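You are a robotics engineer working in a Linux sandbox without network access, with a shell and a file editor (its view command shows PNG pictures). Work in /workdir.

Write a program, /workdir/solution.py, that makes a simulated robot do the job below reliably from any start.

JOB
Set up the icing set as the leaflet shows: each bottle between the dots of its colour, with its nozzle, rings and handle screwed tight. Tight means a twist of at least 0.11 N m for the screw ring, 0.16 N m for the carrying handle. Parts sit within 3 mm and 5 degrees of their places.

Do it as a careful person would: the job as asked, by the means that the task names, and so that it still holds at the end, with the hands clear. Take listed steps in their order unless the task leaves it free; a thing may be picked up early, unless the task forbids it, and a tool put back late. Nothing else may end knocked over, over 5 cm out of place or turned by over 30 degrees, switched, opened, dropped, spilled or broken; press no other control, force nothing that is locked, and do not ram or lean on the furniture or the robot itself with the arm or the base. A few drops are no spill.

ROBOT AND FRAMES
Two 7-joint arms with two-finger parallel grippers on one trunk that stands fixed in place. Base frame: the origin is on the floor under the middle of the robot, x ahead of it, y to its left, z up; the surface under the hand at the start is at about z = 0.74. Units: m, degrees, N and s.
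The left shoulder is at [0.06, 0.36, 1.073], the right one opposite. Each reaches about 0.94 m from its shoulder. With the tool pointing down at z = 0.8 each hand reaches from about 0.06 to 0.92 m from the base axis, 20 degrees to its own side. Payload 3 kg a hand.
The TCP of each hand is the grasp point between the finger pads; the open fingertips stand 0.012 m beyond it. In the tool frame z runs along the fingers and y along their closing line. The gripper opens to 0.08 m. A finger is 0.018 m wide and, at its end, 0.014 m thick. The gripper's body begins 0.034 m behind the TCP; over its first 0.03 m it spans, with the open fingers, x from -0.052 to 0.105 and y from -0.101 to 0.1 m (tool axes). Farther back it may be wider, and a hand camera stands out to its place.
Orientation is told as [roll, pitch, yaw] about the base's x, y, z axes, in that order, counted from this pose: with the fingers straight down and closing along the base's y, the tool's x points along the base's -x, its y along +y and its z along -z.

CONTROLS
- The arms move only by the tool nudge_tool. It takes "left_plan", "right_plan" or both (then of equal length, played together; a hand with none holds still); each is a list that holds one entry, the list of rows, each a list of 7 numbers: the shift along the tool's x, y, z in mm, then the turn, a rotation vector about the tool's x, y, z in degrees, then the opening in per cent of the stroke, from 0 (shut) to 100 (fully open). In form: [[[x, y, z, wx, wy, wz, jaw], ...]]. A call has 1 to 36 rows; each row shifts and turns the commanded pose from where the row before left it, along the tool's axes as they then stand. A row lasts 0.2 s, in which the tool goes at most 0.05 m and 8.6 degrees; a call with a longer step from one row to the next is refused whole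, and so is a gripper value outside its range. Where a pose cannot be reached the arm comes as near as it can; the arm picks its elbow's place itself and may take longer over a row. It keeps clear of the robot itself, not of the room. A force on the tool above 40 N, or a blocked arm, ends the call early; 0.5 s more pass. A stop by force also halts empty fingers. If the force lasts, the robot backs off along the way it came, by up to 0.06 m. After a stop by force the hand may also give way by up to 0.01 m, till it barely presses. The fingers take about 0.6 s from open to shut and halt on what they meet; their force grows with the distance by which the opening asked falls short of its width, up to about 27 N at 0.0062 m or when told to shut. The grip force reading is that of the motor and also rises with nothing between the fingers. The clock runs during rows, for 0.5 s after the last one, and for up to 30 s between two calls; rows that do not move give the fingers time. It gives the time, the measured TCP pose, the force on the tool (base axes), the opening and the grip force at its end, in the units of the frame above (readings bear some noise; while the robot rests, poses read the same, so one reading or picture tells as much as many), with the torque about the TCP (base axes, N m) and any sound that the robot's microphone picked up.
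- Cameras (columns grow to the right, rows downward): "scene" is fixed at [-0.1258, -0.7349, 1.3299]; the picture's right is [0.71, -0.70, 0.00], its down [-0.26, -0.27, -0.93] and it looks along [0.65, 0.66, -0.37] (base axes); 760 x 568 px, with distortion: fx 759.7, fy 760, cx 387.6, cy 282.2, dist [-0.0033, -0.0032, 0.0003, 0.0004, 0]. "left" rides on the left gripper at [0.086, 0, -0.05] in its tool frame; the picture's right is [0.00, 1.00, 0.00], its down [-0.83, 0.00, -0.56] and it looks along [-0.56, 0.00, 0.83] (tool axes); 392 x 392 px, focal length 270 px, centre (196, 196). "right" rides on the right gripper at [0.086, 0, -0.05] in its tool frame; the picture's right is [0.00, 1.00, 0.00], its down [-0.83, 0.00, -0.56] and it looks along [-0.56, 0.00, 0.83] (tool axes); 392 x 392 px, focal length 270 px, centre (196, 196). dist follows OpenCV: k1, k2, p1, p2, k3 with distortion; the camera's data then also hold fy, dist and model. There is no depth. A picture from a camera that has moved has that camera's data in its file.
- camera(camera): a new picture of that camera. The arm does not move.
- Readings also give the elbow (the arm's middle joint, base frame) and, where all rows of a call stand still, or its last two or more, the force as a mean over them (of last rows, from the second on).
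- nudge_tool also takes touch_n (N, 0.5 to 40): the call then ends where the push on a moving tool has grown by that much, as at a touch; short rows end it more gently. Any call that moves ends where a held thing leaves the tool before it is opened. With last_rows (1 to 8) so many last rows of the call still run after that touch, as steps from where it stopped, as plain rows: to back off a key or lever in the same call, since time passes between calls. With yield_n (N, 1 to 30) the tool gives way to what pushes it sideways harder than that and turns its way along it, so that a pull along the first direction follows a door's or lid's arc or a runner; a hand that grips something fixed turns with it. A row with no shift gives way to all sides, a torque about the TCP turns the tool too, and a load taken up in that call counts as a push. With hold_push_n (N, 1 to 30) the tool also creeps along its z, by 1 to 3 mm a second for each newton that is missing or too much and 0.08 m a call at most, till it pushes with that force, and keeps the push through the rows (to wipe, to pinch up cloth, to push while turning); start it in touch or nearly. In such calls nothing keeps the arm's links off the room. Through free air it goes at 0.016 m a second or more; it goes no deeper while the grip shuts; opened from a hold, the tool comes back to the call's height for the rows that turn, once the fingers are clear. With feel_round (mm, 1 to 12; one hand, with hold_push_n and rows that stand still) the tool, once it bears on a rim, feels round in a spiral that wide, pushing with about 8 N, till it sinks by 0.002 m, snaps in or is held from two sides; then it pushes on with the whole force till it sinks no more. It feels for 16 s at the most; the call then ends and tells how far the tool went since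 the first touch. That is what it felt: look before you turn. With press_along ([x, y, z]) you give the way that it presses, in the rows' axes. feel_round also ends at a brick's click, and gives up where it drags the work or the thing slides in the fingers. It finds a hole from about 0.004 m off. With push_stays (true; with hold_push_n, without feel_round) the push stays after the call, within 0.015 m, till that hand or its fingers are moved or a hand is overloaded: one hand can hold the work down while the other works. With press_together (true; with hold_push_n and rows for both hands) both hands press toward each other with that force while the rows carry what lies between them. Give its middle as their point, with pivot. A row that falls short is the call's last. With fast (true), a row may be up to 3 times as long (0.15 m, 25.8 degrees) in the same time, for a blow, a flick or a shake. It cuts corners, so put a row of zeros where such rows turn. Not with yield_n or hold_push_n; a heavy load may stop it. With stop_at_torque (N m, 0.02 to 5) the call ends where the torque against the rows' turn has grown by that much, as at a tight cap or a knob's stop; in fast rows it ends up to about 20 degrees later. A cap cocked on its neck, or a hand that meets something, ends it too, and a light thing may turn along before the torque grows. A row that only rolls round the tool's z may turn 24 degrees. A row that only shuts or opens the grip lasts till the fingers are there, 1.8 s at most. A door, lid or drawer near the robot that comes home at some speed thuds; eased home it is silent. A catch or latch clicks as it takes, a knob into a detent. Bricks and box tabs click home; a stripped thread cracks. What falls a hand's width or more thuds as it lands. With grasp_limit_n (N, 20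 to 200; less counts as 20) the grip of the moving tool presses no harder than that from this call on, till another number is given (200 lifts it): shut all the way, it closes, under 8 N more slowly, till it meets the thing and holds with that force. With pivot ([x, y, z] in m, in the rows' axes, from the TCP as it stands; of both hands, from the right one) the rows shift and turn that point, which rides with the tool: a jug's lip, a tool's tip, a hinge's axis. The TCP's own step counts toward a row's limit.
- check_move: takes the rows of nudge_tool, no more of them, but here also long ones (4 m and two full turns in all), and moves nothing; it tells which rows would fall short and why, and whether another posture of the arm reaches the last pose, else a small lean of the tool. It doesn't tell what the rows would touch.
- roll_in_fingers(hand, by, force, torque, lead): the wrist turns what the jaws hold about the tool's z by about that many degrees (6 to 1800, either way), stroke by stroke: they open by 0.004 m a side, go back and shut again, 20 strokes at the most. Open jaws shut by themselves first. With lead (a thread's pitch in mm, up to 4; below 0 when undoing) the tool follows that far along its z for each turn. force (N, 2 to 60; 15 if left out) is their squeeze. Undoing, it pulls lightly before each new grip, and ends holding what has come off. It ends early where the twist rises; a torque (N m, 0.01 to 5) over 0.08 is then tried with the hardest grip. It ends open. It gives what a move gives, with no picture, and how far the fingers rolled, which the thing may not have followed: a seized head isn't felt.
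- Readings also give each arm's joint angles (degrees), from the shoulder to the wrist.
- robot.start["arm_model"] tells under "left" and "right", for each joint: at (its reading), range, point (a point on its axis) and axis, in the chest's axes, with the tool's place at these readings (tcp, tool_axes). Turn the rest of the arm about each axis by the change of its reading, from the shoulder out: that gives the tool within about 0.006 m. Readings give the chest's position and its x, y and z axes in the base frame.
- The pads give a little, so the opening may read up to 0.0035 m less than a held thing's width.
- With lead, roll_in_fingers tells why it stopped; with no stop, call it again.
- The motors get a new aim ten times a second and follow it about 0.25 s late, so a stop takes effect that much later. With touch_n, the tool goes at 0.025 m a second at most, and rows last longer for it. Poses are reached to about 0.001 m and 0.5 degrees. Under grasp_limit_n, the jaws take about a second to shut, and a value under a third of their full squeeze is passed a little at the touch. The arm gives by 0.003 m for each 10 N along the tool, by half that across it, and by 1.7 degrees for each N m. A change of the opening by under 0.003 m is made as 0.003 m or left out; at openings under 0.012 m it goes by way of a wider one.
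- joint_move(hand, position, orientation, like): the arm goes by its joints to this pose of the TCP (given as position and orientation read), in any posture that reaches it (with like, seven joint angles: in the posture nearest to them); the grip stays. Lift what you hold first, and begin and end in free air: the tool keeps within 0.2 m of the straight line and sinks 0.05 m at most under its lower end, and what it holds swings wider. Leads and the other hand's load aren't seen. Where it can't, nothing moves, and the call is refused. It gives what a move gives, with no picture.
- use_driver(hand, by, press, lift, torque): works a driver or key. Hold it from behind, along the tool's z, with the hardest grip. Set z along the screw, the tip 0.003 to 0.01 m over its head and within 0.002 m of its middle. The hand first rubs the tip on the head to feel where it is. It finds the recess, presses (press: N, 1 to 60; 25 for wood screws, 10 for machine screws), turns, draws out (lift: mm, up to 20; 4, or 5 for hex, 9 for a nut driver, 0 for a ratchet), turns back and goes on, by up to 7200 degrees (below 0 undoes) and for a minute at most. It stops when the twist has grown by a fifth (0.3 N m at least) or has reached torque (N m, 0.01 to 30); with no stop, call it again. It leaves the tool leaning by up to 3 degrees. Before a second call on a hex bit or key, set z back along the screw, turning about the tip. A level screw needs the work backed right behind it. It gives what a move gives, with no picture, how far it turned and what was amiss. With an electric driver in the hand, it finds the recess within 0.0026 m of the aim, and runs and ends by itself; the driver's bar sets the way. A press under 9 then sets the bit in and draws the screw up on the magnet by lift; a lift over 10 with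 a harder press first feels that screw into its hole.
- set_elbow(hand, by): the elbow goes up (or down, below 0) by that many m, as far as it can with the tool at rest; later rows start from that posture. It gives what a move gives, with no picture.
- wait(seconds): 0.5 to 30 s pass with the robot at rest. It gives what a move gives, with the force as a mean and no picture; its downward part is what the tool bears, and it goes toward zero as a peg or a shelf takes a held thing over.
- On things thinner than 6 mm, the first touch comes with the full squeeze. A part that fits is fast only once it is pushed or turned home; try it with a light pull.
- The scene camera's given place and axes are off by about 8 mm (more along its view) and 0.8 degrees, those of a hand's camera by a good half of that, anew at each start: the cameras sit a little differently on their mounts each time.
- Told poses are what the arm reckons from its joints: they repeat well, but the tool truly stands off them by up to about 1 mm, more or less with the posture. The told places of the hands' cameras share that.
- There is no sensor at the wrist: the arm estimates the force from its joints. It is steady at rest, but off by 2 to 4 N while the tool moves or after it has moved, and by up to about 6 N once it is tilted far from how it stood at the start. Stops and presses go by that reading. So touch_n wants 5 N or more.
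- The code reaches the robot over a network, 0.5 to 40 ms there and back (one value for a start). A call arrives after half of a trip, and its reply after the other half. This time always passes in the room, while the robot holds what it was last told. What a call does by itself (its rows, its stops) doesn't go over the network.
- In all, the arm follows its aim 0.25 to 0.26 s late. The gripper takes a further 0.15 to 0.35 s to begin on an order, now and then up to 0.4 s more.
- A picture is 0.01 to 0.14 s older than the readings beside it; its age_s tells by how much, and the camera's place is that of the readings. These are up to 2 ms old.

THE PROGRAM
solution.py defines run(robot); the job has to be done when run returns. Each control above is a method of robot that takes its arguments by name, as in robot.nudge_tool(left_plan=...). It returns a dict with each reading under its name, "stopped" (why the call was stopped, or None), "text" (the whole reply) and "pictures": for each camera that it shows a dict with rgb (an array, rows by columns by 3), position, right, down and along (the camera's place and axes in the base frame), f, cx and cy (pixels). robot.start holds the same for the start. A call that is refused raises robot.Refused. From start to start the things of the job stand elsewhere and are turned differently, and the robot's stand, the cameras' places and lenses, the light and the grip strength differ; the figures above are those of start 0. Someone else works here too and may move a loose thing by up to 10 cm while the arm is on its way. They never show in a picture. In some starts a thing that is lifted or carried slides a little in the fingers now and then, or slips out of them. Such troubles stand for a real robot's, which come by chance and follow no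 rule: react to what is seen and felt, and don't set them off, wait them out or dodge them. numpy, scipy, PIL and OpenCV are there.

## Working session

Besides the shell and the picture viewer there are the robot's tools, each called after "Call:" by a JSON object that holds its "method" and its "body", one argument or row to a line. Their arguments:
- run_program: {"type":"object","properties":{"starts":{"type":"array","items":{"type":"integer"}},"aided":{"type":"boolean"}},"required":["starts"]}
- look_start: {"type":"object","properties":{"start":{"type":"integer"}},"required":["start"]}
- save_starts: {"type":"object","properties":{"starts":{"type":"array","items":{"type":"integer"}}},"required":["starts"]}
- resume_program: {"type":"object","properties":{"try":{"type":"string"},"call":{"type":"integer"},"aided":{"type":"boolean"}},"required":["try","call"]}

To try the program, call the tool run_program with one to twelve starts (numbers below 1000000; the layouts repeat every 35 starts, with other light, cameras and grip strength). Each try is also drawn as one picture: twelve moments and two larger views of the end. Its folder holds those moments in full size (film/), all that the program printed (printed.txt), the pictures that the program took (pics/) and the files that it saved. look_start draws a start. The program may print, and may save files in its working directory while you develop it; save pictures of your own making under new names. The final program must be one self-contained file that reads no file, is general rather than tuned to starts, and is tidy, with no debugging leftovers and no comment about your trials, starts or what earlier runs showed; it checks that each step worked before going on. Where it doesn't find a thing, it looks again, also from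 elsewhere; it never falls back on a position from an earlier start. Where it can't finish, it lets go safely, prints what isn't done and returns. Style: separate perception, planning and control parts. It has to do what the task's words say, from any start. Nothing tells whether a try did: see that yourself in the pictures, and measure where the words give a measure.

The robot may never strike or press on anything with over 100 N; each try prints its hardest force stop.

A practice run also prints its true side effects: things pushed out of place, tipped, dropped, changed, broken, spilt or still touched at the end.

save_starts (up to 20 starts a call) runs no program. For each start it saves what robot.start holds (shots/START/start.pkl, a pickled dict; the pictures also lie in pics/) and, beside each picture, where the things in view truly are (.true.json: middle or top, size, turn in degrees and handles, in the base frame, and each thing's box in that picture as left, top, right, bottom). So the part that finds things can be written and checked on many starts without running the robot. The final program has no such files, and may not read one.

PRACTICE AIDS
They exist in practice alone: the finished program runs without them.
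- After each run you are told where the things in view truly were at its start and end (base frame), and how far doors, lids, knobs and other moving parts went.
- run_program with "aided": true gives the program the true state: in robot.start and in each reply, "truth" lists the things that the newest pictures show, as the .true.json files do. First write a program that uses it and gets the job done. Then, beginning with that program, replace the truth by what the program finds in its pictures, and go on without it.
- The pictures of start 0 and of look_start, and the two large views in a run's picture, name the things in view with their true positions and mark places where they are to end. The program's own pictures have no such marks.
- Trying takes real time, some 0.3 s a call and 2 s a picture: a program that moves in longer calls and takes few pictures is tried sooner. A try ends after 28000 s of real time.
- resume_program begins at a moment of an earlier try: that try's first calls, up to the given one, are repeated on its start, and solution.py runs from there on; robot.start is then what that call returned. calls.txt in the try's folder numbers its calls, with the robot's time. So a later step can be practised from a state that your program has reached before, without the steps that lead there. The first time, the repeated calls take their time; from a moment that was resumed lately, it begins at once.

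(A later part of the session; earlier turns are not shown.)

```bash
cd /workdir; sed -n 1,340p src/p7_ctrl.py
```

```text
# ----------------------------------------------------------------------------------------------------------------
# Control
# ----------------------------------------------------------------------------------------------------------------

class Setback(Exception):
    """A step went wrong in a way that another attempt may mend."""


class Arm:
    """One arm with its gripper and camera.

    aim follows the pose last commanded, from which rows are counted; load is (part, its pose in the tool frame)
    while a part is held; grasp is set while the fingers stand round a part; origin holds the poses of tool and
    part at the last taking.
    """

    def __init__(self, robot, side):
        self.robot, self.side = robot, side
        self.mount = np.zeros(6)
        self.load = self.grasp = self.origin = None
        self.note(robot.start)
        self.aim, self.jaw = self.pose, self.opening

    def note(self, reply):
        turned = Rotation.from_euler("xyz", reply[f"{self.side}_orientation"], degrees=True).as_matrix()
        self.pose = Pose(reply[f"{self.side}_position"], turned @ TOOL_DOWN)
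        self.opening, self.elbow = reply[f"{self.side}_opening"], vec(*reply[f"{self.side}_elbow"])
        self.wrist = -SIDES[self.side] * reply[f"{self.side}_joint angles"][6]
        if self.load:
            self.load[0].pose = self.pose @ self.load[1]
        return reply

    def nudge(self, rows, **options):
        jaw = float(np.clip(100 * self.jaw / STROKE, 0, 100))
        plan = [[float(x) for x in row] + [jaw] for row in rows]
        return self.note(self.robot.nudge_tool(**{f"{self.side}_plan": [plan]}, **options))["stopped"]

    def play(self, poses, **options):
        """Sends one row for each pose. Returns why the call was stopped, or None."""
        steps = [a.inverse() @ b for a, b in zip([self.aim] + poses, poses)]
        stopped = self.nudge([[*(1000 * s.p), *Rotation.from_matrix(s.R).as_rotvec(degrees=True)] for s in steps],
                             **options)
        self.aim = self.pose if stopped else poses[-1]
        return stopped

    def lags(self):
        distance, angle = self.aim.gap(self.pose)
        return distance > 0.004 or angle > 2

    def follow(self, poses, **options):
        """Moves through poses, one per row. Returns True if a touch ended the move early."""
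        for first in range(0, len(poses), 36):
            stopped = self.play(poses[first:first + 36], **options)
            if self.lags():
                stopped = self.play([self.aim] * 2)
            if self.lags() and self.aim.gap(self.pose)[0] < 0.012 and self.aim.gap(self.pose)[1] < 6:
                goal, self.aim = self.aim, self.pose
                stopped = self.play([goal] * 2, **options)
            if stopped and "as much as was asked" in stopped:
                return True
            if stopped or self.lags():
                self.aim = self.pose
                raise Setback(stopped or f"the {self.side} arm fell short")
            self.aim = Leg(self.aim, self.pose).at(0.3)
        return False

    def run(self, legs):
        step, turn_step = (0.028, 6.5) if self.load else (0.04, 7.5)
        self.follow([pose for leg in legs for pose in leg.rows(step, turn_step)])

    def straight(self, pose):
        self.run([Leg(self.aim, pose)])

    def feel(self, pose, force):
        """Goes slowly straight to a pose. Returns True if it met something on the way."""
        leg = Leg(self.aim, pose)
        return self.follow([leg.at(t) for t in np.linspace(0, 1, int(leg.length / 0.003) + 2)[1:]], touch_n=force)

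    def unwind(self):
        """Turns the wrist away from the end of its range."""
        off_middle = self.wrist - 45 * SIDES[self.side]
        if abs(off_middle) > 125:
            self.straight(self.aim @ Pose(0 * UP, turn(UP, -np.sign(off_middle) * 50)))

    def unfold(self):
        """Brings an arm back into its usual posture: the elbow up, and the wrist not flipped over."""
        sideways = unit(np.cross(UP, self.pose.backed(0.2).p - shoulder(self.side)))
        if abs((self.elbow - shoulder(self.side)) @ sideways) > 0.11:
            self.note(self.robot.set_elbow(hand=self.side, by=0.15))
        if abs(wrap(self.wrist - posture(self.side, self.pose)[3])) > 80:
            self.straight(self.aim.shifted(max(1.0 - self.aim.p[2], 0) * UP))
            self.note(self.robot.joint_move(hand=self.side, position=parking_pose(self.side).p.tolist(),
                                            orientation=[0, 0, 0], like=[0, -45, 0, 155, 0, 70, 0]))
            self.aim = self.pose

    def feel_round(self, width):
        """Presses down and searches in a spiral for the hole."""
        down = [float(x) for x in self.aim.R.T @ -UP]
        self.nudge([[0] * 6] * 4, hold_push_n=8, feel_round=width, press_along=down)
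        self.aim = self.pose

    def set_jaw(self, opening):
        self.jaw = opening
        self.nudge([[0] * 6])

    def roll(self, angle, torque, lead):
        """Turns the held part about the tool's axis. Returns how far, and why it was stopped."""
        reply = self.note(self.robot.roll_in_fingers(hand=self.side, by=angle, force=15, torque=torque, lead=lead))
        self.aim, self.jaw = self.pose, self.opening
        return abs(reply.get("fingers rolled", 0.0)), reply["stopped"] or ""

    def close_in(self, part, grasp, tool):
        """Brings the open fingers round a part; a shallow grasp goes on until the fingertips touch."""
        self.grasp, self.jaw = grasp, grasp.opening
        self.straight(tool.backed(0.04))
        self.feel(tool.backed(-0.7 * grasp.short), 12)
        if (tool.p - self.pose.p) @ tool.axis > 0.003:
            part.lose()
            raise Setback(f"the fingers met something on the way to the {part.name}")

    def shut_on(self, part):
        self.set_jaw(0.0)
        if abs(self.opening - self.grasp.width) > 0.004:
            part.lose()
            raise Setback(f"the fingers did not close on the {part.name}")
        grip = self.pose.inverse() @ part.pose
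        self.load = part, grip.shifted(vec(0, -(grip @ (self.grasp.height * UP))[1], 0))
        self.origin, part.close_views = (self.pose, part.pose), []

    def check_hold(self):
        """Shuts the fingers again, and gives the part up for lost if they meet nothing."""
        self.set_jaw(0.0)
        if self.opening < 0.004:
            self.load[0].lose()
            self.load = None

    def release(self):
        self.load = None
        self.set_jaw(self.grasp.opening)

    def withdraw(self):
        """Opens the fingers and draws them back from what they stand round."""
        self.release()
        self.grasp = None
        self.straight(self.aim.backed(Planner.HOVER))

    def look(self):
        picture = self.robot.camera(camera=self.side)["pictures"][self.side]
        return View(picture, self.pose, self.opening, self.mount)


class Thread:
    """A screw thread: its pitch (mm), the turn from first touch to tight (degrees) and the torque to ask for."""

    def __init__(self, lead, travel, torque):
        self.lead, self.travel, self.torque = lead, travel, torque


class Job:
    ATTEMPTS = 6
    THREADS = {"ring": Thread(3.0, 900, 0.24), "handle": Thread(1.25, 1400, 0.27)}

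    def __init__(self, robot):
        self.robot = robot
        self.scene = Scene()
        self.planner = Planner(self.scene)
        self.arms = {side: Arm(robot, side) for side in SIDES}
        self.overview = []
        self.caddy_in_doubt = False
        self.ring_on, self.turned, self.tight = {}, Counter(), set()

    # Getting about

    def go(self, arm, pose):
        """Takes an arm to a pose, clear of the things and of the other hand."""
        other_hand = self.arms[OTHER[arm.side]].pose
        arm.unfold()
        arm.run(self.planner.route(arm.side, arm.aim, pose, max(arm.jaw, arm.opening), arm.load, other_hand))

    def park(self, arm):
        if arm.pose.gap(parking_pose(arm.side))[0] > 0.02:
            self.go(arm, parking_pose(arm.side))

    def travel(self, arm, pose):
        """Takes an arm to a pose, with the other arm parked out of its way."""
        self.park(self.arms[OTHER[arm.side]])
        self.go(arm, pose)

    def look_at(self, arm, target, distance, swing=0, elevation=65):
        """A list with one view of a point, or with none if the arm can't get a sight of it."""
        pose = self.planner.viewpoint(arm.side, target, distance, swing, elevation)
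        if pose is None:
            return []
        self.travel(arm, pose)
        return [arm.look()]

    def nearest_arm(self, point):
        return min(self.arms.values(), key=lambda arm: np.linalg.norm(point - shoulder(arm.side))
                   - 0.05 * (arm.pose.gap(parking_pose(arm.side))[0] > 0.02))

    # Finding things

    def sweep(self, arm, x=0.62):
        """Views of an arm's side of the table from high up."""
        arm.jaw = STROKE
        views = []
        for y in (0.44, 0.24, 0.04) if arm.side == "left" else (-0.28, -0.1):
            target = vec(x, y, TABLE)
            views += self.look_at(arm, target, 0.44, -SIDES[arm.side] * bearing(target - shoulder(arm.side)), 76)
        return views

    def calibrate_camera(self, arm, views):
        centre = self.scene.caddy @ (CADDY_HEIGHT * UP)
        for swings in ((40, -30, -100), (10, -60, 70)):
            for swing in swings:
                views += self.look_at(arm, centre, 0.26, swing, 62)
            result = calibrate(views, self.scene.caddy)
            if result:
                arm.mount, caddy = result
                for view in views:
                    view.remount(arm.mount)
                return caddy
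        raise Setback(f"the {arm.side} camera could not be calibrated")

    def survey(self):
        scene, left, right = self.scene, self.arms["left"], self.arms["right"]
        views = []
        for x in (0.62, 0.52, 0.7):
            views += self.sweep(left, x)
            scene.caddy, scene.leaflet = find_caddy(views), find_leaflet(views)
            if scene.caddy and scene.leaflet:
                break
        else:
            raise Setback("the caddy or the leaflet was not found")
        scene.caddy = self.calibrate_camera(left, views)
        more = self.sweep(right)
        self.calibrate_camera(right, more)
        views += more
        scene.table, scene.leaflet = find_table(views), find_leaflet(views) or scene.leaflet
        scene.read(views)
        self.overview = views

    def look_round(self, point):
        """Yields ever more views of the surroundings of a point."""
        arm, views = self.nearest_arm(point), []
        arm.jaw = STROKE
        for distance, swings in ((0.3, (25, -35)), (0.38, (-100, 70))):
            for swing in swings:
                views += self.look_at(arm, vec(*point[:2], TABLE + 0.02), distance, swing, 75)
            if views:
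                yield views

    def search(self, part):
        """Looks for a part: first round where it was last, then over the whole table."""
        scene = self.scene
        part.lose()
        for views in () if part.last_seen is None else self.look_round(part.last_seen):
            scene.update(views)
            if scene.find(part, views, part.last_seen):
                return
        for x in (0.62, 0.48, 0.72):
            views = [view for arm in self.arms.values() for view in self.sweep(arm, x)]
            scene.table = find_table(self.overview + views)
            scene.update(views)
            if scene.find(part, views):
                return
        part.last_seen = None
        raise Setback(f"the {part.name} was not found")

    def search_caddy(self):
        """Finds the caddy again, and checks that what was put on it is still there."""
        scene = self.scene
        for views in self.look_round(scene.caddy.p):
            if not scene.confirm_caddy(views):
                scene.move_caddy(find_caddy(views) or scene.caddy)
            if scene.confirm_caddy(views):
                self.caddy_in_doubt = False
                for colour in (c for c in COLOURS if self.ring_on.get(c) not in self.tight):
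                    for part in (scene.bottles[colour], scene.nozzles[colour]):
                        if part.seated and not scene.confirm(part, views):
                            part.lose()
                return
        raise Setback("the caddy was not found")

    def doubt_caddy(self, what):
        self.caddy_in_doubt = True
        raise Setback(f"the {what} was not where it had been")

    # Taking and placing

    def measure_grip(self, arm):
        """Looks at the part in the fingers and notes how it lies there. Returns the view."""
        part, grip = arm.load
        view = arm.look()
        if arm.opening < 0.004:
            raise Setback(f"the {part.name} left the fingers")
        fit = fit_held(part, grip, view)
        if fit.support > 0.3:
            part.pose, arm.load = fit.pose, (part, view.tool.inverse() @ fit.pose)
        return view

    def inspect(self, part):
        """Measures a part from two sides at close range, and gives it up for lost if it isn't there."""
        arm, views = self.nearest_arm(part.middle), []
        arm.jaw = STROKE
        for tool in self.planner.close_viewpoints(arm.side, part):
            self.travel(arm, tool)
            views.append(arm.look())
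        if self.scene.find(part, views, part.middle):
            part.close_views, part.last_seen = views, None
        else:
            part.lose()

    def locate(self, part):
        """Makes sure of a part's pose: searches for it if it is lost, and inspects it if it has strayed or fallen."""
        for _ in range(3):
            if part.pose is None:
                self.search(part)
            if not part.close_views and (part.last_seen is not None or not is_upright(part.pose)):
                self.inspect(part)
            if part.pose:
                return
        raise Setback(f"the {part.name} could not be made out")

    def approach(self, part, move):
        """Brings open fingers round a part. Returns the arm, or None if the part lies otherwise than was planned for."""
        scene, arm = self.scene, self.arms[move.side]
        arm.jaw = max(move.grasp.opening, 0.05)
        self.travel(arm, move.take.backed(Planner.HOVER))
        view, before = arm.look(), part.pose
        scene.update([view], part)
        if not (scene.confirm(part, [view]) and (not part.close_views or scene.confirm(part, part.close_views + [view]))):
            part.close_views = []
            if not scene.find(part, [view], part.middle, Scene.CERTAIN):
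                part.lose()
            return None
        take = (part.pose @ before.inverse() @ move.take if part.kind.name == "bottle" or not is_upright(before)
                else move.take.shifted(part.pose.p - before.p))
```

```bash
cd /workdir; sed -n 341,680p src/p7_ctrl.py; cat dev/tail.py dev/x_drop.py
```

```text
        room = Obstacles(scene, arm.side, part).clearance(take, move.grasp.opening, retreat=Planner.HOVER)
        if take.gap(move.take)[0] > 0.006 or room < 0.0015 or strain(arm.side, take) == np.inf:
            return None
        part.misses[move.grasp.key] += 1
        arm.close_in(part, move.grasp, take)
        return arm

    def take(self, part, move):
        """Grasps a part and lifts it. Returns the arm, or None if the part lies otherwise than was planned for."""
        arm = self.approach(part, move)
        if arm:
            arm.shut_on(part)
            part.misses.clear()
            arm.straight(arm.aim.shifted(0.03 * UP))
        return arm

    def placing_pose(self, arm, near, goal):
        """The tool pose close to near that puts the held part's base and axis on a goal."""
        part, grip = arm.load
        R = Rotation.from_rotvec(turn_between(near.R @ grip.axis, goal.axis)).as_matrix() @ near.R
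        if part.kind.name == "bottle":
            sideways = goal.R.T @ R @ grip.R[:, 0]
            R = turn(goal.axis, -wrap(bearing(sideways), 90)) @ R
        return Pose(goal.p - R @ grip.p, R)

    def set_down(self, arm, near, goal):
        """Puts the held part on the table."""
        part = arm.load[0]
        self.travel(arm, self.placing_pose(arm, near, goal).shifted(0.04 * UP))
        self.measure_grip(arm)
        place = self.placing_pose(arm, near, goal)
        arm.straight(place.shifted(0.035 * UP))
        arm.feel(place.shifted(-0.008 * UP), 6)
        part.pose = place @ arm.load[1]
        arm.withdraw()
        if not is_upright(goal):
            part.lose()

    def hand_over(self, giver, move):
        """Holds a part out for the other hand, which takes it over. Returns that hand and its move."""
        part, onward = giver.load[0], move.onward
        taker = self.arms[onward.side]
        self.travel(giver, self.placing_pose(giver, move.place, move.goal))
        taker.jaw = onward.grasp.opening
        self.go(taker, onward.take.backed(Planner.HOVER))
        self.measure_grip(giver)
        giver.straight(self.placing_pose(giver, move.place, move.goal))
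        taker.close_in(part, onward.grasp, onward.take)
        taker.shut_on(part)
        giver.withdraw()
        return taker, onward

    def relay(self, part, move):
        """Brings a part to a bare place, from where it is easier to take."""
        arm = self.take(part, move)
        if arm and move.onward:
            arm, move = self.hand_over(arm, move)
        if arm:
            self.set_down(arm, move.place, move.goal)

    def drag(self, part):
        """Draws a part that can't be grasped where it is into the open, under the shut fingertips."""
        move = self.planner.plan_drag(part)
        if move is None:
            part.lose()
            raise Setback(f"no way was found to take the {part.name}")
        arm = self.arms[move.side]
        arm.jaw = 0.0
        self.travel(arm, move.take.backed(Planner.HOVER))
        arm.straight(move.take.backed(0.015))
        arm.feel(move.take.shifted(-0.006 * UP), 5)
        arm.feel(arm.aim.shifted(move.place.p - move.take.p), 15)
        arm.straight(arm.aim.backed(Planner.HOVER))
        part.lose()

    def clear_round(self, part):
        """Sets about moving the handle away if it crowds a part. Returns whether it did."""
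        handle = self.scene.handle
        if (part is handle or handle.pose is None or handle.seated
                or np.linalg.norm((handle.pose @ HANDLE.points - part.middle)[:, :2], axis=1).min() > 0.12):
            return False
        self.locate(handle)
        move = self.planner.plan_relay(handle)
        if move:
            self.relay(handle, move)
        return move is not None

    def fetch(self, part, goal, straight=False):
        """Takes a part with a hand that can bring it to a goal, by way of a bare place if need be."""
        for _ in range(9):
            self.locate(part)
            move = self.planner.plan(part, [(0, goal)], straight) if part.pose.axis[2] > 0.5 else None
            detour = None
            if move is None or move.cost > 3.3:
                detour = self.planner.plan_relay(part)
                if (detour is None or detour.cost > 3) and self.clear_round(part):
                    continue
            if move and (detour is None or detour.cost + 1.5 > move.cost):
                arm = self.take(part, move)
                if arm:
                    return arm, move
            elif detour:
                self.relay(part, detour)
            elif is_upright(part.pose) and part.kind.name != "ring":
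                raise Setback(f"no way was found to take the {part.name}")
            else:
                self.drag(part)
        raise Setback(f"the {part.name} could not be brought within reach")

    def lower_onto(self, arm, place, goal, depth):
        """Lowers the held part onto a goal and gropes for the way in if it lands on a rim. Returns whether it is in."""
        part = arm.load[0]
        offsets = np.vstack([0 * UP, circle(0.0012, 0, 6), circle(0.0023, 0, 9)])
        for offset in offsets if part is self.scene.handle else offsets[:1]:
            arm.straight(place.shifted(offset + (depth + 0.005) * UP))
            arm.feel(place.shifted(offset - 0.005 * UP), 6)
            if part.pose.p[2] - goal.p[2] > 0.0027 and part is not self.scene.handle:
                arm.feel_round(4)
            if part.pose.p[2] - goal.p[2] < 0.003:
                return True
        return False

    def insert(self, arm, move, locate, depth, gap):
        """Puts the held part onto the goal that locate measures in a view; it goes in by depth."""
        self.travel(arm, self.placing_pose(arm, move.place, move.goal).shifted((depth + gap) * UP))
        for _ in range(3):
            goal = locate(self.measure_grip(arm))
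            place = self.placing_pose(arm, move.place, goal)
            if self.lower_onto(arm, place, goal, depth):
                return goal
            arm.straight(place.shifted((depth + gap) * UP))
        raise Setback(f"the {arm.load[0].name} would not go in")

    def sits_at(self, arm, part, goal, slack):
        """Whether a part is seen at a goal, from where the hand is or else from other sides."""
        views = [arm.look()]
        for swing in (45, -45, None):
            fit = self.scene.measure(part, goal, views, 0.0015)
            if fit.support > Scene.SEEN and fit.pose.gap(goal)[0] < slack:
                part.pose = fit.pose
                return True
            if swing:
                views += self.look_at(arm, goal @ part.shape.middle, 0.22, swing, 55)
        return False

    def seat(self, part, goal, locate, depth, gap):
        """Puts a part into its socket and checks that it sits there."""
        self.locate(part)
        if part.pose.gap(goal)[0] > 0.003 or not is_upright(part.pose):
            arm, move = self.fetch(part, goal)
            goal = self.insert(arm, move, locate, depth, gap)
            arm.withdraw()
            if not self.sits_at(arm, part, goal, 0.004):
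                part.lose()
                raise Setback(f"the {part.name} was not seen in its place")
        part.seated = True

    def start_thread(self, part, goal, locate, depth):
        """Puts a part on its thread and leaves the open fingers round it, in line with the thread."""
        arm, move = self.fetch(part, goal, straight=True)
        self.insert(arm, move, locate, depth, 0.012)
        arm.release()
        part.seated, self.turned[part] = True, 0
        arm.straight(Pose(part.pose.p + move.grasp.height * UP, move.place.R))
        return arm

    def is_engaged(self, part, seat):
        """Whether a part has been turned on the thread that leads to a seat, and is still there."""
        return self.turned[part] > 0 and part.pose is not None and part.pose.gap(seat)[0] < 0.012

    def resume_thread(self, part):
        """Brings open fingers round a part that is on its thread already."""
        move = self.planner.plan(part, [(0, part.pose)], straight=True)
        arm = move and self.approach(part, move)
        if not arm:
            raise Setback(f"the {part.name} could not be taken up again")
        return arm

    def tighten(self, arm, part, seat):
        """Turns a part until it stops twice at the torque; undoes it if that comes too early or not at all."""
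        thread, stops = self.THREADS[part.kind.name], 0
        while stops < 2 and self.turned[part] < 1.6 * thread.travel:
            turned, stopped = arm.roll(120 if stops else 720, thread.torque, thread.lead)
            if "hold nothing" in stopped:
                part.lose()
                raise Setback(f"the {part.name} left its thread")
            self.turned[part] += max(turned, 20)
            stops = stops + 1 if "torque asked" in stopped else 0
        run_down = stops == 2 and self.turned[part] > 0.5 * thread.travel
        if not run_down:
            arm.roll(-min(self.turned.pop(part) + 360, 1800), 2 * thread.torque, -thread.lead)
            part.lose()
        else:
            part.pose = seat
        arm.withdraw()
        arm.unwind()
        if not run_down:
            raise Setback(f"the {part.name} did not run down its thread")
        if not self.sits_at(arm, part, seat, 0.005):
            raise Setback(f"the {part.name} was not seen in its place")
        part.seated = True
        self.tight.add(part)

    # The leaflet's steps

    def measure_caddy(self, view):
        if not self.scene.confirm_caddy([view]):
            self.doubt_caddy("caddy")

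    def measure_bottle(self, colour, view):
        if not self.scene.confirm(self.scene.bottles[colour], [view]):
            self.doubt_caddy(f"{colour} bottle")

    def seat_bottle(self, colour):
        def locate(view):
            self.measure_caddy(view)
            return self.scene.pocket(colour)

        self.seat(self.scene.bottles[colour], self.scene.pocket(colour), locate, CADDY_HEIGHT - POCKET_FLOOR, 0.04)

    def seat_nozzle(self, colour):
        def locate(view):
            self.measure_bottle(colour, view)
            return self.scene.on_neck(colour, NECK_TOP - SPIGOT)

        self.seat(self.scene.nozzles[colour], self.scene.on_neck(colour, NECK_TOP - SPIGOT), locate, SPIGOT, 0.022)

    def screw_ring(self, colour):
        def locate(view):
            self.measure_bottle(colour, view)
            return scene.on_neck(colour, RING_START)

        scene, ring = self.scene, self.ring_on.get(colour)
        if self.is_engaged(ring, scene.on_neck(colour, RING_SEAT)):
            arm = self.resume_thread(ring)
        else:
            goal = scene.on_neck(colour, RING_START)
            self.ring_on.pop(colour, None)
            ring = min((ring for ring in scene.rings if ring not in self.ring_on.values()),
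                       key=lambda ring: np.linalg.norm(ring.pose.p - goal.p) if ring.pose else np.inf)
            self.ring_on[colour] = ring
            arm = self.start_thread(ring, goal, locate, 0.0365)
        self.tighten(arm, ring, scene.on_neck(colour, RING_SEAT))

    def screw_handle(self):
        def locate(view):
            self.measure_caddy(view)
            return scene.on_stud(HANDLE_START)

        scene, handle = self.scene, self.scene.handle
        arm = (self.resume_thread(handle) if self.is_engaged(handle, scene.on_stud(0)) else
               self.start_thread(handle, scene.on_stud(HANDLE_START), locate, 0.009))
        self.tighten(arm, handle, scene.on_stud(0))

    # The whole job

    def open_stages(self):
        """What is still to do, stage by stage in the leaflet's order; each step is (what is amiss, its action)."""
        scene = self.scene
        stages = [
            [(f"the {c} bottle is not in its pocket", partial(self.seat_bottle, c))
             for c in COLOURS if not scene.bottles[c].seated],
            [(f"the {c} bottle has no nozzle", partial(self.seat_nozzle, c))
             for c in COLOURS if not scene.nozzles[c].seated],
            [(f"the {c} bottle has no tight ring", partial(self.screw_ring, c))
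             for c in COLOURS if self.ring_on.get(c) not in self.tight],
            [("the handle is not tight on the caddy", self.screw_handle)] if scene.handle not in self.tight else []]
        return [stage for stage in stages if stage]

    def put_aside(self, arm):
        """Stands the held part on a bare place, or else lays it back as it was."""
        landing = self.planner.landing(arm.side, arm.load[0], arm.grasp)
        self.set_down(arm, *(landing[1:] if landing else arm.origin))

    def free_hands(self):
        """Puts down what a hand still holds and draws the fingers clear."""
        for arm in self.arms.values():
            if arm.load:
                arm.check_hold()
                self.caddy_in_doubt |= arm.load is None and np.linalg.norm((arm.pose.p - self.scene.caddy.p)[:2]) < 0.2
        for arm in sorted(self.arms.values(), key=lambda arm: arm.load is not None):
            if arm.load and not self.arms[OTHER[arm.side]].load:
                self.put_aside(arm)
            elif arm.grasp:
                arm.withdraw()

    def prepare(self):
        """Frees the hands and finds whatever is unknown, in doubt or has been dropped."""
        self.free_hands()
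        if not self.overview:
            self.survey()
        for _ in range(2):
            for part in self.scene.parts:
                if part.pose is None and part.last_seen is not None:
                    self.search(part)
            if self.caddy_in_doubt:
                self.search_caddy()

    def let_go(self):
        """Lowers what a hand could not put down until it touches, and opens the fingers."""
        for arm in self.arms.values():
            if arm.load:
                arm.feel(arm.aim.shifted((TABLE - arm.aim.p[2]) * UP), 6)
                arm.withdraw()

    def finish(self):
        self.free_hands()
        for arm in self.arms.values():
            self.park(arm)

    def attempt(self, action):
        try:
            action()
            return True
        except (Setback, self.robot.Refused) as setback:
            print(f"Setback: {setback}.")
            return False

    def perform(self):
        """Works through the stages in order, trying each step several times. Returns what is left undone."""
        tries = Counter()
        while self.open_stages() and any(self.attempt(self.prepare) for _ in range(3)):
            amiss, action = min(self.open_stages()[0], key=lambda step: tries[step[0]])
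            if tries[amiss] == self.ATTEMPTS:
                break
            tries[amiss] += 1
            self.attempt(action)
        any(self.attempt(action) for action in (self.finish, self.finish, lambda: (self.let_go(), self.finish())))
        return [amiss for stage in self.open_stages() for amiss, _ in stage]


def run(robot):
    undone = Job(robot).perform()
    print("Not done: " + "; ".join(undone) + "." if undone else "The icing set is assembled.")


# ======================= development harness =======================
import os as _os
import pickle as _pk, time as _time, traceback as _tb, builtins as _bi
_LOG = []
class _D: truth = []; n = 0; calls = 0; t = 0; known = {}
def _log(*a):
    if not _LOG: _LOG.append(open('log.txt', 'w'))
    _LOG[0].write('%6.1f ' % _D.t + ' '.join(str(x) for x in a) + '\n'); _LOG[0].flush()
def print(*a):
    _log('PRINT', *a); _bi.print('%.0f' % _D.t, *a)
_r = lambda x, k=1: np.round(np.asarray(x, float), k).tolist()
def _true(key, m):
    c = [t for t in _D.truth if key in t['name']]
    return min(c, key=lambda t: np.linalg.norm(m - t['centre'])) if c else None
def _cmp(kind, colour, pose):
    key = {'ring': 'screw', 'handle': 'handle', 'rack': 'rack'}.get(kind.name, colour)
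    m = pose @ vec(0, 0, {'ring': .007, 'rack': .013}.get(kind.name, kind.shape.height / 2)); t = _true(key, m)
    s = 'at %s tilt %.1f' % (_r(m, 4), angle_between(pose.axis, UP))
    if t: s += ' err %s tilt %d' % (_r((m - t['centre']) * 1e3), t['tilt']) + (' yaw %.1f' % wrap(bearing(pose.R[:, 0]) - t['yaw'], 90) if kind.name == 'bottle' else '')
    return s
class _Robot:
    def __init__(s, r): s._r = r; s.start = r.start; s.Refused = r.Refused; _D.truth = r.start.get('truth') or []; _D.t = r.start.get('time', 0)
    def __getattr__(s, name):
        def f(**k):
            _D.calls += 1; r = getattr(s._r, name)(**k); _D.t = r.get('time', _D.t)
            if r.get('truth'): _D.truth = r['truth']
            if name == 'camera':
                _D.last = (r['pictures'][k['camera']], k['camera']); return r
            h = k.get('hand') or ('left' if 'left_plan' in k else 'right'); o = {a: b for a, b in k.items() if 'plan' not in a and a not in ('hand', 'press_along')}
            if name != 'check_move':
                _log('  #%d' % _D.calls, name[:5], h[0], len(k[h + '_plan'][0]) if h + '_plan' in k else '', o or '', r[h + '_position'], _r(r[h + '_orientation'], 0), 'F', r[h + '_wrist_force'], 'op', r[h + '_opening'], 'j' + ','.join('%.0f' % x for x in r[h + '_joint angles']), 'E%s' % _r(r[h + '_elbow'], 2) if name == 'set_elbow' else '',
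                     ('STOP ' + r['stopped'].replace('the force on the tool changed by as much as was asked', 'TOUCH|').split('|')[0][:160]) if r['stopped'] else '', {a: b for a, b in r.items() if not a.startswith(('left', 'right', 'chest', 'stopped')) and a not in ('text', 'time', 'truth', 'pictures')} or '')
            return r
        return f
_look = Arm.look
def _look2(s):
    v = _look(s); _D.n += 1; v.n = _D.n
    _pk.dump(dict(pic=_D.last[0], tool=(s.pose.p, s.pose.R), opening=s.opening, mount=s.mount, side=s.side, truth=_D.truth, load=s.load and (s.load[0].kind.name, s.load[0].colour, s.load[1].p, s.load[1].R)), open('v%03d.pkl' % _D.n, 'wb'))
    _log('  #%d view %d' % (_D.calls, _D.n), s.side); _watch(); return v
Arm.look = _look2
def _watch():
    for t in _D.truth:
        if 'screw' in t['name']: continue
        k = t['name']; o = _D.known.get(k)
        if o and (np.linalg.norm(np.array(o['centre']) - t['centre']) > .004 or abs(o['tilt'] - t['tilt']) > 4): _log('    TRUE', k, t['centre'], 'yaw', t['yaw'], 'tilt', t['tilt'], 'was', o['centre'])
        _D.known[k] = t
_refit = Scene.measure; _D.quiet = 0
def _refit2(s, part, pose, views, *a, **k):
    f = _refit(s, part, pose, views, *a, **k)
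    if not _D.quiet: _log('    refit', part.name, [v.n for v in views], 'sup %.2f seen %.2f' % (f.support, f.seen), 'moved', _r((f.pose.p - pose.p) * 1e3), _cmp(part.kind, part.colour, f.pose))
    return f
Scene.measure = _refit2
_cand = Scene.candidates
def _cand2(s, part, views, near=None):
    _D.quiet += 1; t0 = _time.time(); F = _cand(s, part, views, near); _D.quiet -= 1
    _log('    find', part.name, [v.n for v in views], '%.1fs' % (_time.time() - t0), *['| %.2f %s' % (f.support, _cmp(part.kind, part.colour, f.pose)) for f in F[:2]]); return F
Scene.candidates = _cand2
_fh = fit_held
def fit_held(part, grip, view):
    f = _fh(part, grip, view); g = view.tool.inverse() @ f.pose
    _log('    held', part.name, view.n, 'sup %.2f' % f.support, 'base moved', _r((g.p - grip.p) * 1e3), 'turn', _r(Rotation.from_matrix(g.R @ grip.R.T).as_rotvec(degrees=True)), _cmp(part.kind, part.colour, f.pose)); return f
_fo = fit_outline
def fit_outline(shape, start, *a, **k):
    f = _fo(shape, start, *a, **k)
    if shape is CADDY: _log('    caddy sup %.2f seen %.2f' % (f.support, f.seen), _r((f.pose.p - start.p) * 1e3), _r(f.pose.p, 4), 'turn %.1f' % f.pose.gap(start)[1])
    return f
_feel = Arm.feel; _fr = Arm.feel_round
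def _ins(s, arm, move, locate, *a, **k):
    def loc(v):
        _D.goal = locate(v); return _D.goal
    g = _insert(s, arm, move, loc, *a, **k); _log('    INSERTED', arm.load[0].name, _r((arm.load[0].pose.p - g.p) * 1e3)); return g
_insert = Job.insert; Job.insert = _ins
def _fr2(s, w):
    _log('    TOUCH', s.load[0].name, _r((s.load[0].pose.p - _D.goal.p) * 1e3)); return _fr(s, w)
Arm.feel_round = _fr2
_cal = calibrate
def calibrate(views, caddy):
    r = _cal(views, caddy); _log('    calibrate', r and (_r(r[0][:3] * 1e3), _r(np.degrees(r[0][3:]), 2), _r(r[1].p, 4)))
    if r: _pk.dump(r[0], open('mount_%s.pkl' % _D.last[1], 'wb'))
    return r
_plan = Planner.plan
def _plan2(s, part, goals, *a, **k):
    t0 = _time.time(); m = _plan(s, part, goals, *a, **k)
    _log('    plan', part.name, '%.1fs' % (_time.time() - t0), m and (m.side, 'cost %.2f' % m.cost, _r(m.grasp.key, 4), _r(m.take.p, 3), _r(posture(m.side, m.take), 2), _r(m.place.p, 3), _r(posture(m.side, m.place), 2))); return m
Planner.plan = _plan2
_ph = Planner.plan_handover
def _ph2(s, part, start):
    t0 = _time.time(); m = _ph(s, part, start)
    _log('    handover', part.name, '%.1fs' % (_time.time() - t0), m and (m.side, 'cost %.2f' % m.cost, _r(m.grasp.key, 4), _r(m.goal.p, 3), _r(m.goal.axis, 2), _r(posture(m.side, m.place), 2), _r(posture(m.onward.side, m.onward.take), 2))); return m
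Planner.plan_handover = _ph2
for _n in ('seat_bottle', 'seat_nozzle', 'screw_ring', 'screw_handle', 'survey', 'relay', 'search', 'search_caddy', 'put_aside', 'inspect', 'tighten', 'insert', 'set_down', 'take', 'hand_over', 'resume_thread', 'drag'):
    def _w(f, n):
        def g(s, *a, **k):
            _log('==' if n[:2] in ('se', 'sc', 'su') else '--', n, *[getattr(x, 'name', x) for x in a if isinstance(x, (str, Part))]); return f(s, *a, **k)
        return g
    setattr(Job, _n, _w(getattr(Job, _n), _n))
def _dump(s, why):
    sc = s.scene; _D.dumps = getattr(_D, 'dumps', 0) + 1
    f = lambda p: p and (p.p, p.R)
    _pk.dump(dict(caddy=f(sc.caddy), leaflet=f(sc.leaflet), table=sc.table, parts=[(f(p.pose), p.seated) for p in [sc.rack] + sc.parts]), open('scene%02d.pkl' % _D.dumps, 'wb')); _log('    DUMP', _D.dumps, why)
def _w2(f, n):
    def g(s, *a, **k):
        _dump(s, n); return f(s, *a, **k)
    return g
Job.relay = _w2(Job.relay, 'relay'); Job.search = _w2(Job.search, 'search'); Job.drag = _w2(Job.drag, 'drag'); Job.inspect = _w2(Job.inspect, 'inspect')
_unf = Arm.unfold
def _unf2(s):
    d = wrap(s.wrist - posture(s.side, s.pose)[3])
    if abs(d) > 50: _log('    WRIST off', s.side, '%.0f' % d)
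    return _unf(s)
Arm.unfold = _unf2
_run = run
def run(robot):
    t0 = _time.time()
    try: _run(_Robot(robot))
    except Exception: _log(_tb.format_exc()); _bi.print(_tb.format_exc()[-700:])
    _bi.print('sim %.0f real %.0f calls %d views %d' % (_D.t, _time.time() - t0, _D.calls, _D.n))


# ---- practice build: lets parts fall on purpose and skips the screwing ----
_rng = np.random.default_rng()
_D.dropped = Counter(); _D.armed = None
_take0 = Job.take
def _take(s, part, move):
    arm = _take0(s, part, move)
    if arm and _D.dropped[part] == 0:
        _D.dropped[part] += 1
        if _rng.random() < DROP.get(part.kind.name, 0): _D.armed = _rng.uniform(0.0, 0.14)
    return arm
Job.take = _take
DROP = dict(bottle=.6, nozzle=.8, ring=.7, handle=.9)
_run0 = Arm.run
def _runx(s, legs):
    if _D.armed is None or not s.load: return _run0(s, legs)
    d, _D.armed = _D.armed, None
    poses = [p for leg in legs for p in leg.rows(0.028, 6.5)]
    cum = np.cumsum([a.gap(b)[0] for a, b in zip([s.aim] + poses, poses)]); k = min(int((cum < d).sum()), len(poses) - 1)
    poses = poses[:k + 3]; steps = [a.inverse() @ b for a, b in zip([s.aim] + poses, poses)]
    rows = [[float(x) for x in [*(1000 * q.p), *Rotation.from_matrix(q.R).as_rotvec(degrees=True)]] + [0.0 if i < k else float(100 * (s.opening + 0.012) / STROKE)] for i, q in enumerate(steps)]
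    part = s.load[0]; s.note(s.robot.nudge_tool(**{f"{s.side}_plan": [rows]})); s.aim = s.pose
    _log('DROP', part.name, 'after %.3f' % d, 'at', _r(poses[k].p, 3)); s.jaw = s.opening
    s.nudge([[0] * 6] * 6)
    raise Setback(f"dropped {part.name}")
Arm.run = _runx
def _tighten(s, arm, part, seat):
    arm.withdraw(); part.seated = True; s.tight.add(part)
Job.tighten = _tighten
_sweep0 = Job.sweep
Job.sweep = lambda s, arm, x=0.62: [] if s.overview else _sweep0(s, arm, x)
def _perform(s):
    sc = s.scene; out = []
    steps = ([(sc.bottles[c].name, partial(s.seat_bottle, c), lambda c=c: sc.bottles[c].seated, lambda: True) for c in COLOURS]
             + [(sc.nozzles[c].name, partial(s.seat_nozzle, c), lambda c=c: sc.nozzles[c].seated, lambda c=c: sc.bottles[c].seated) for c in COLOURS]
             + [('ring ' + c, partial(s.screw_ring, c), lambda c=c: s.ring_on.get(c) in s.tight, lambda c=c: sc.bottles[c].seated and sc.nozzles[c].seated) for c in COLOURS]
             + [('handle', s.screw_handle, lambda: sc.handle in s.tight, lambda: True)])
    for name, act, done, can in steps:
        t0 = _D.t
        for k in range(5):
            any(s.attempt(s.prepare) for _ in range(2))
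            if done() or not can() or k == 4 or _D.t - t0 > 330: break
            s.attempt(act)
        _log('STEP', name, 'ok' if done() else 'FAILED' if can() else 'skipped', 'tries', k, '%.0fs' % (_D.t - t0))
        if not done(): out.append(name)
    s.attempt(s.finish); return out
Job.perform = _perform
def print(*a):
    _log('PRINT', *a)
    if not a[0].startswith('Setback'): _bi.print('%.0f' % _D.t, *a)
```

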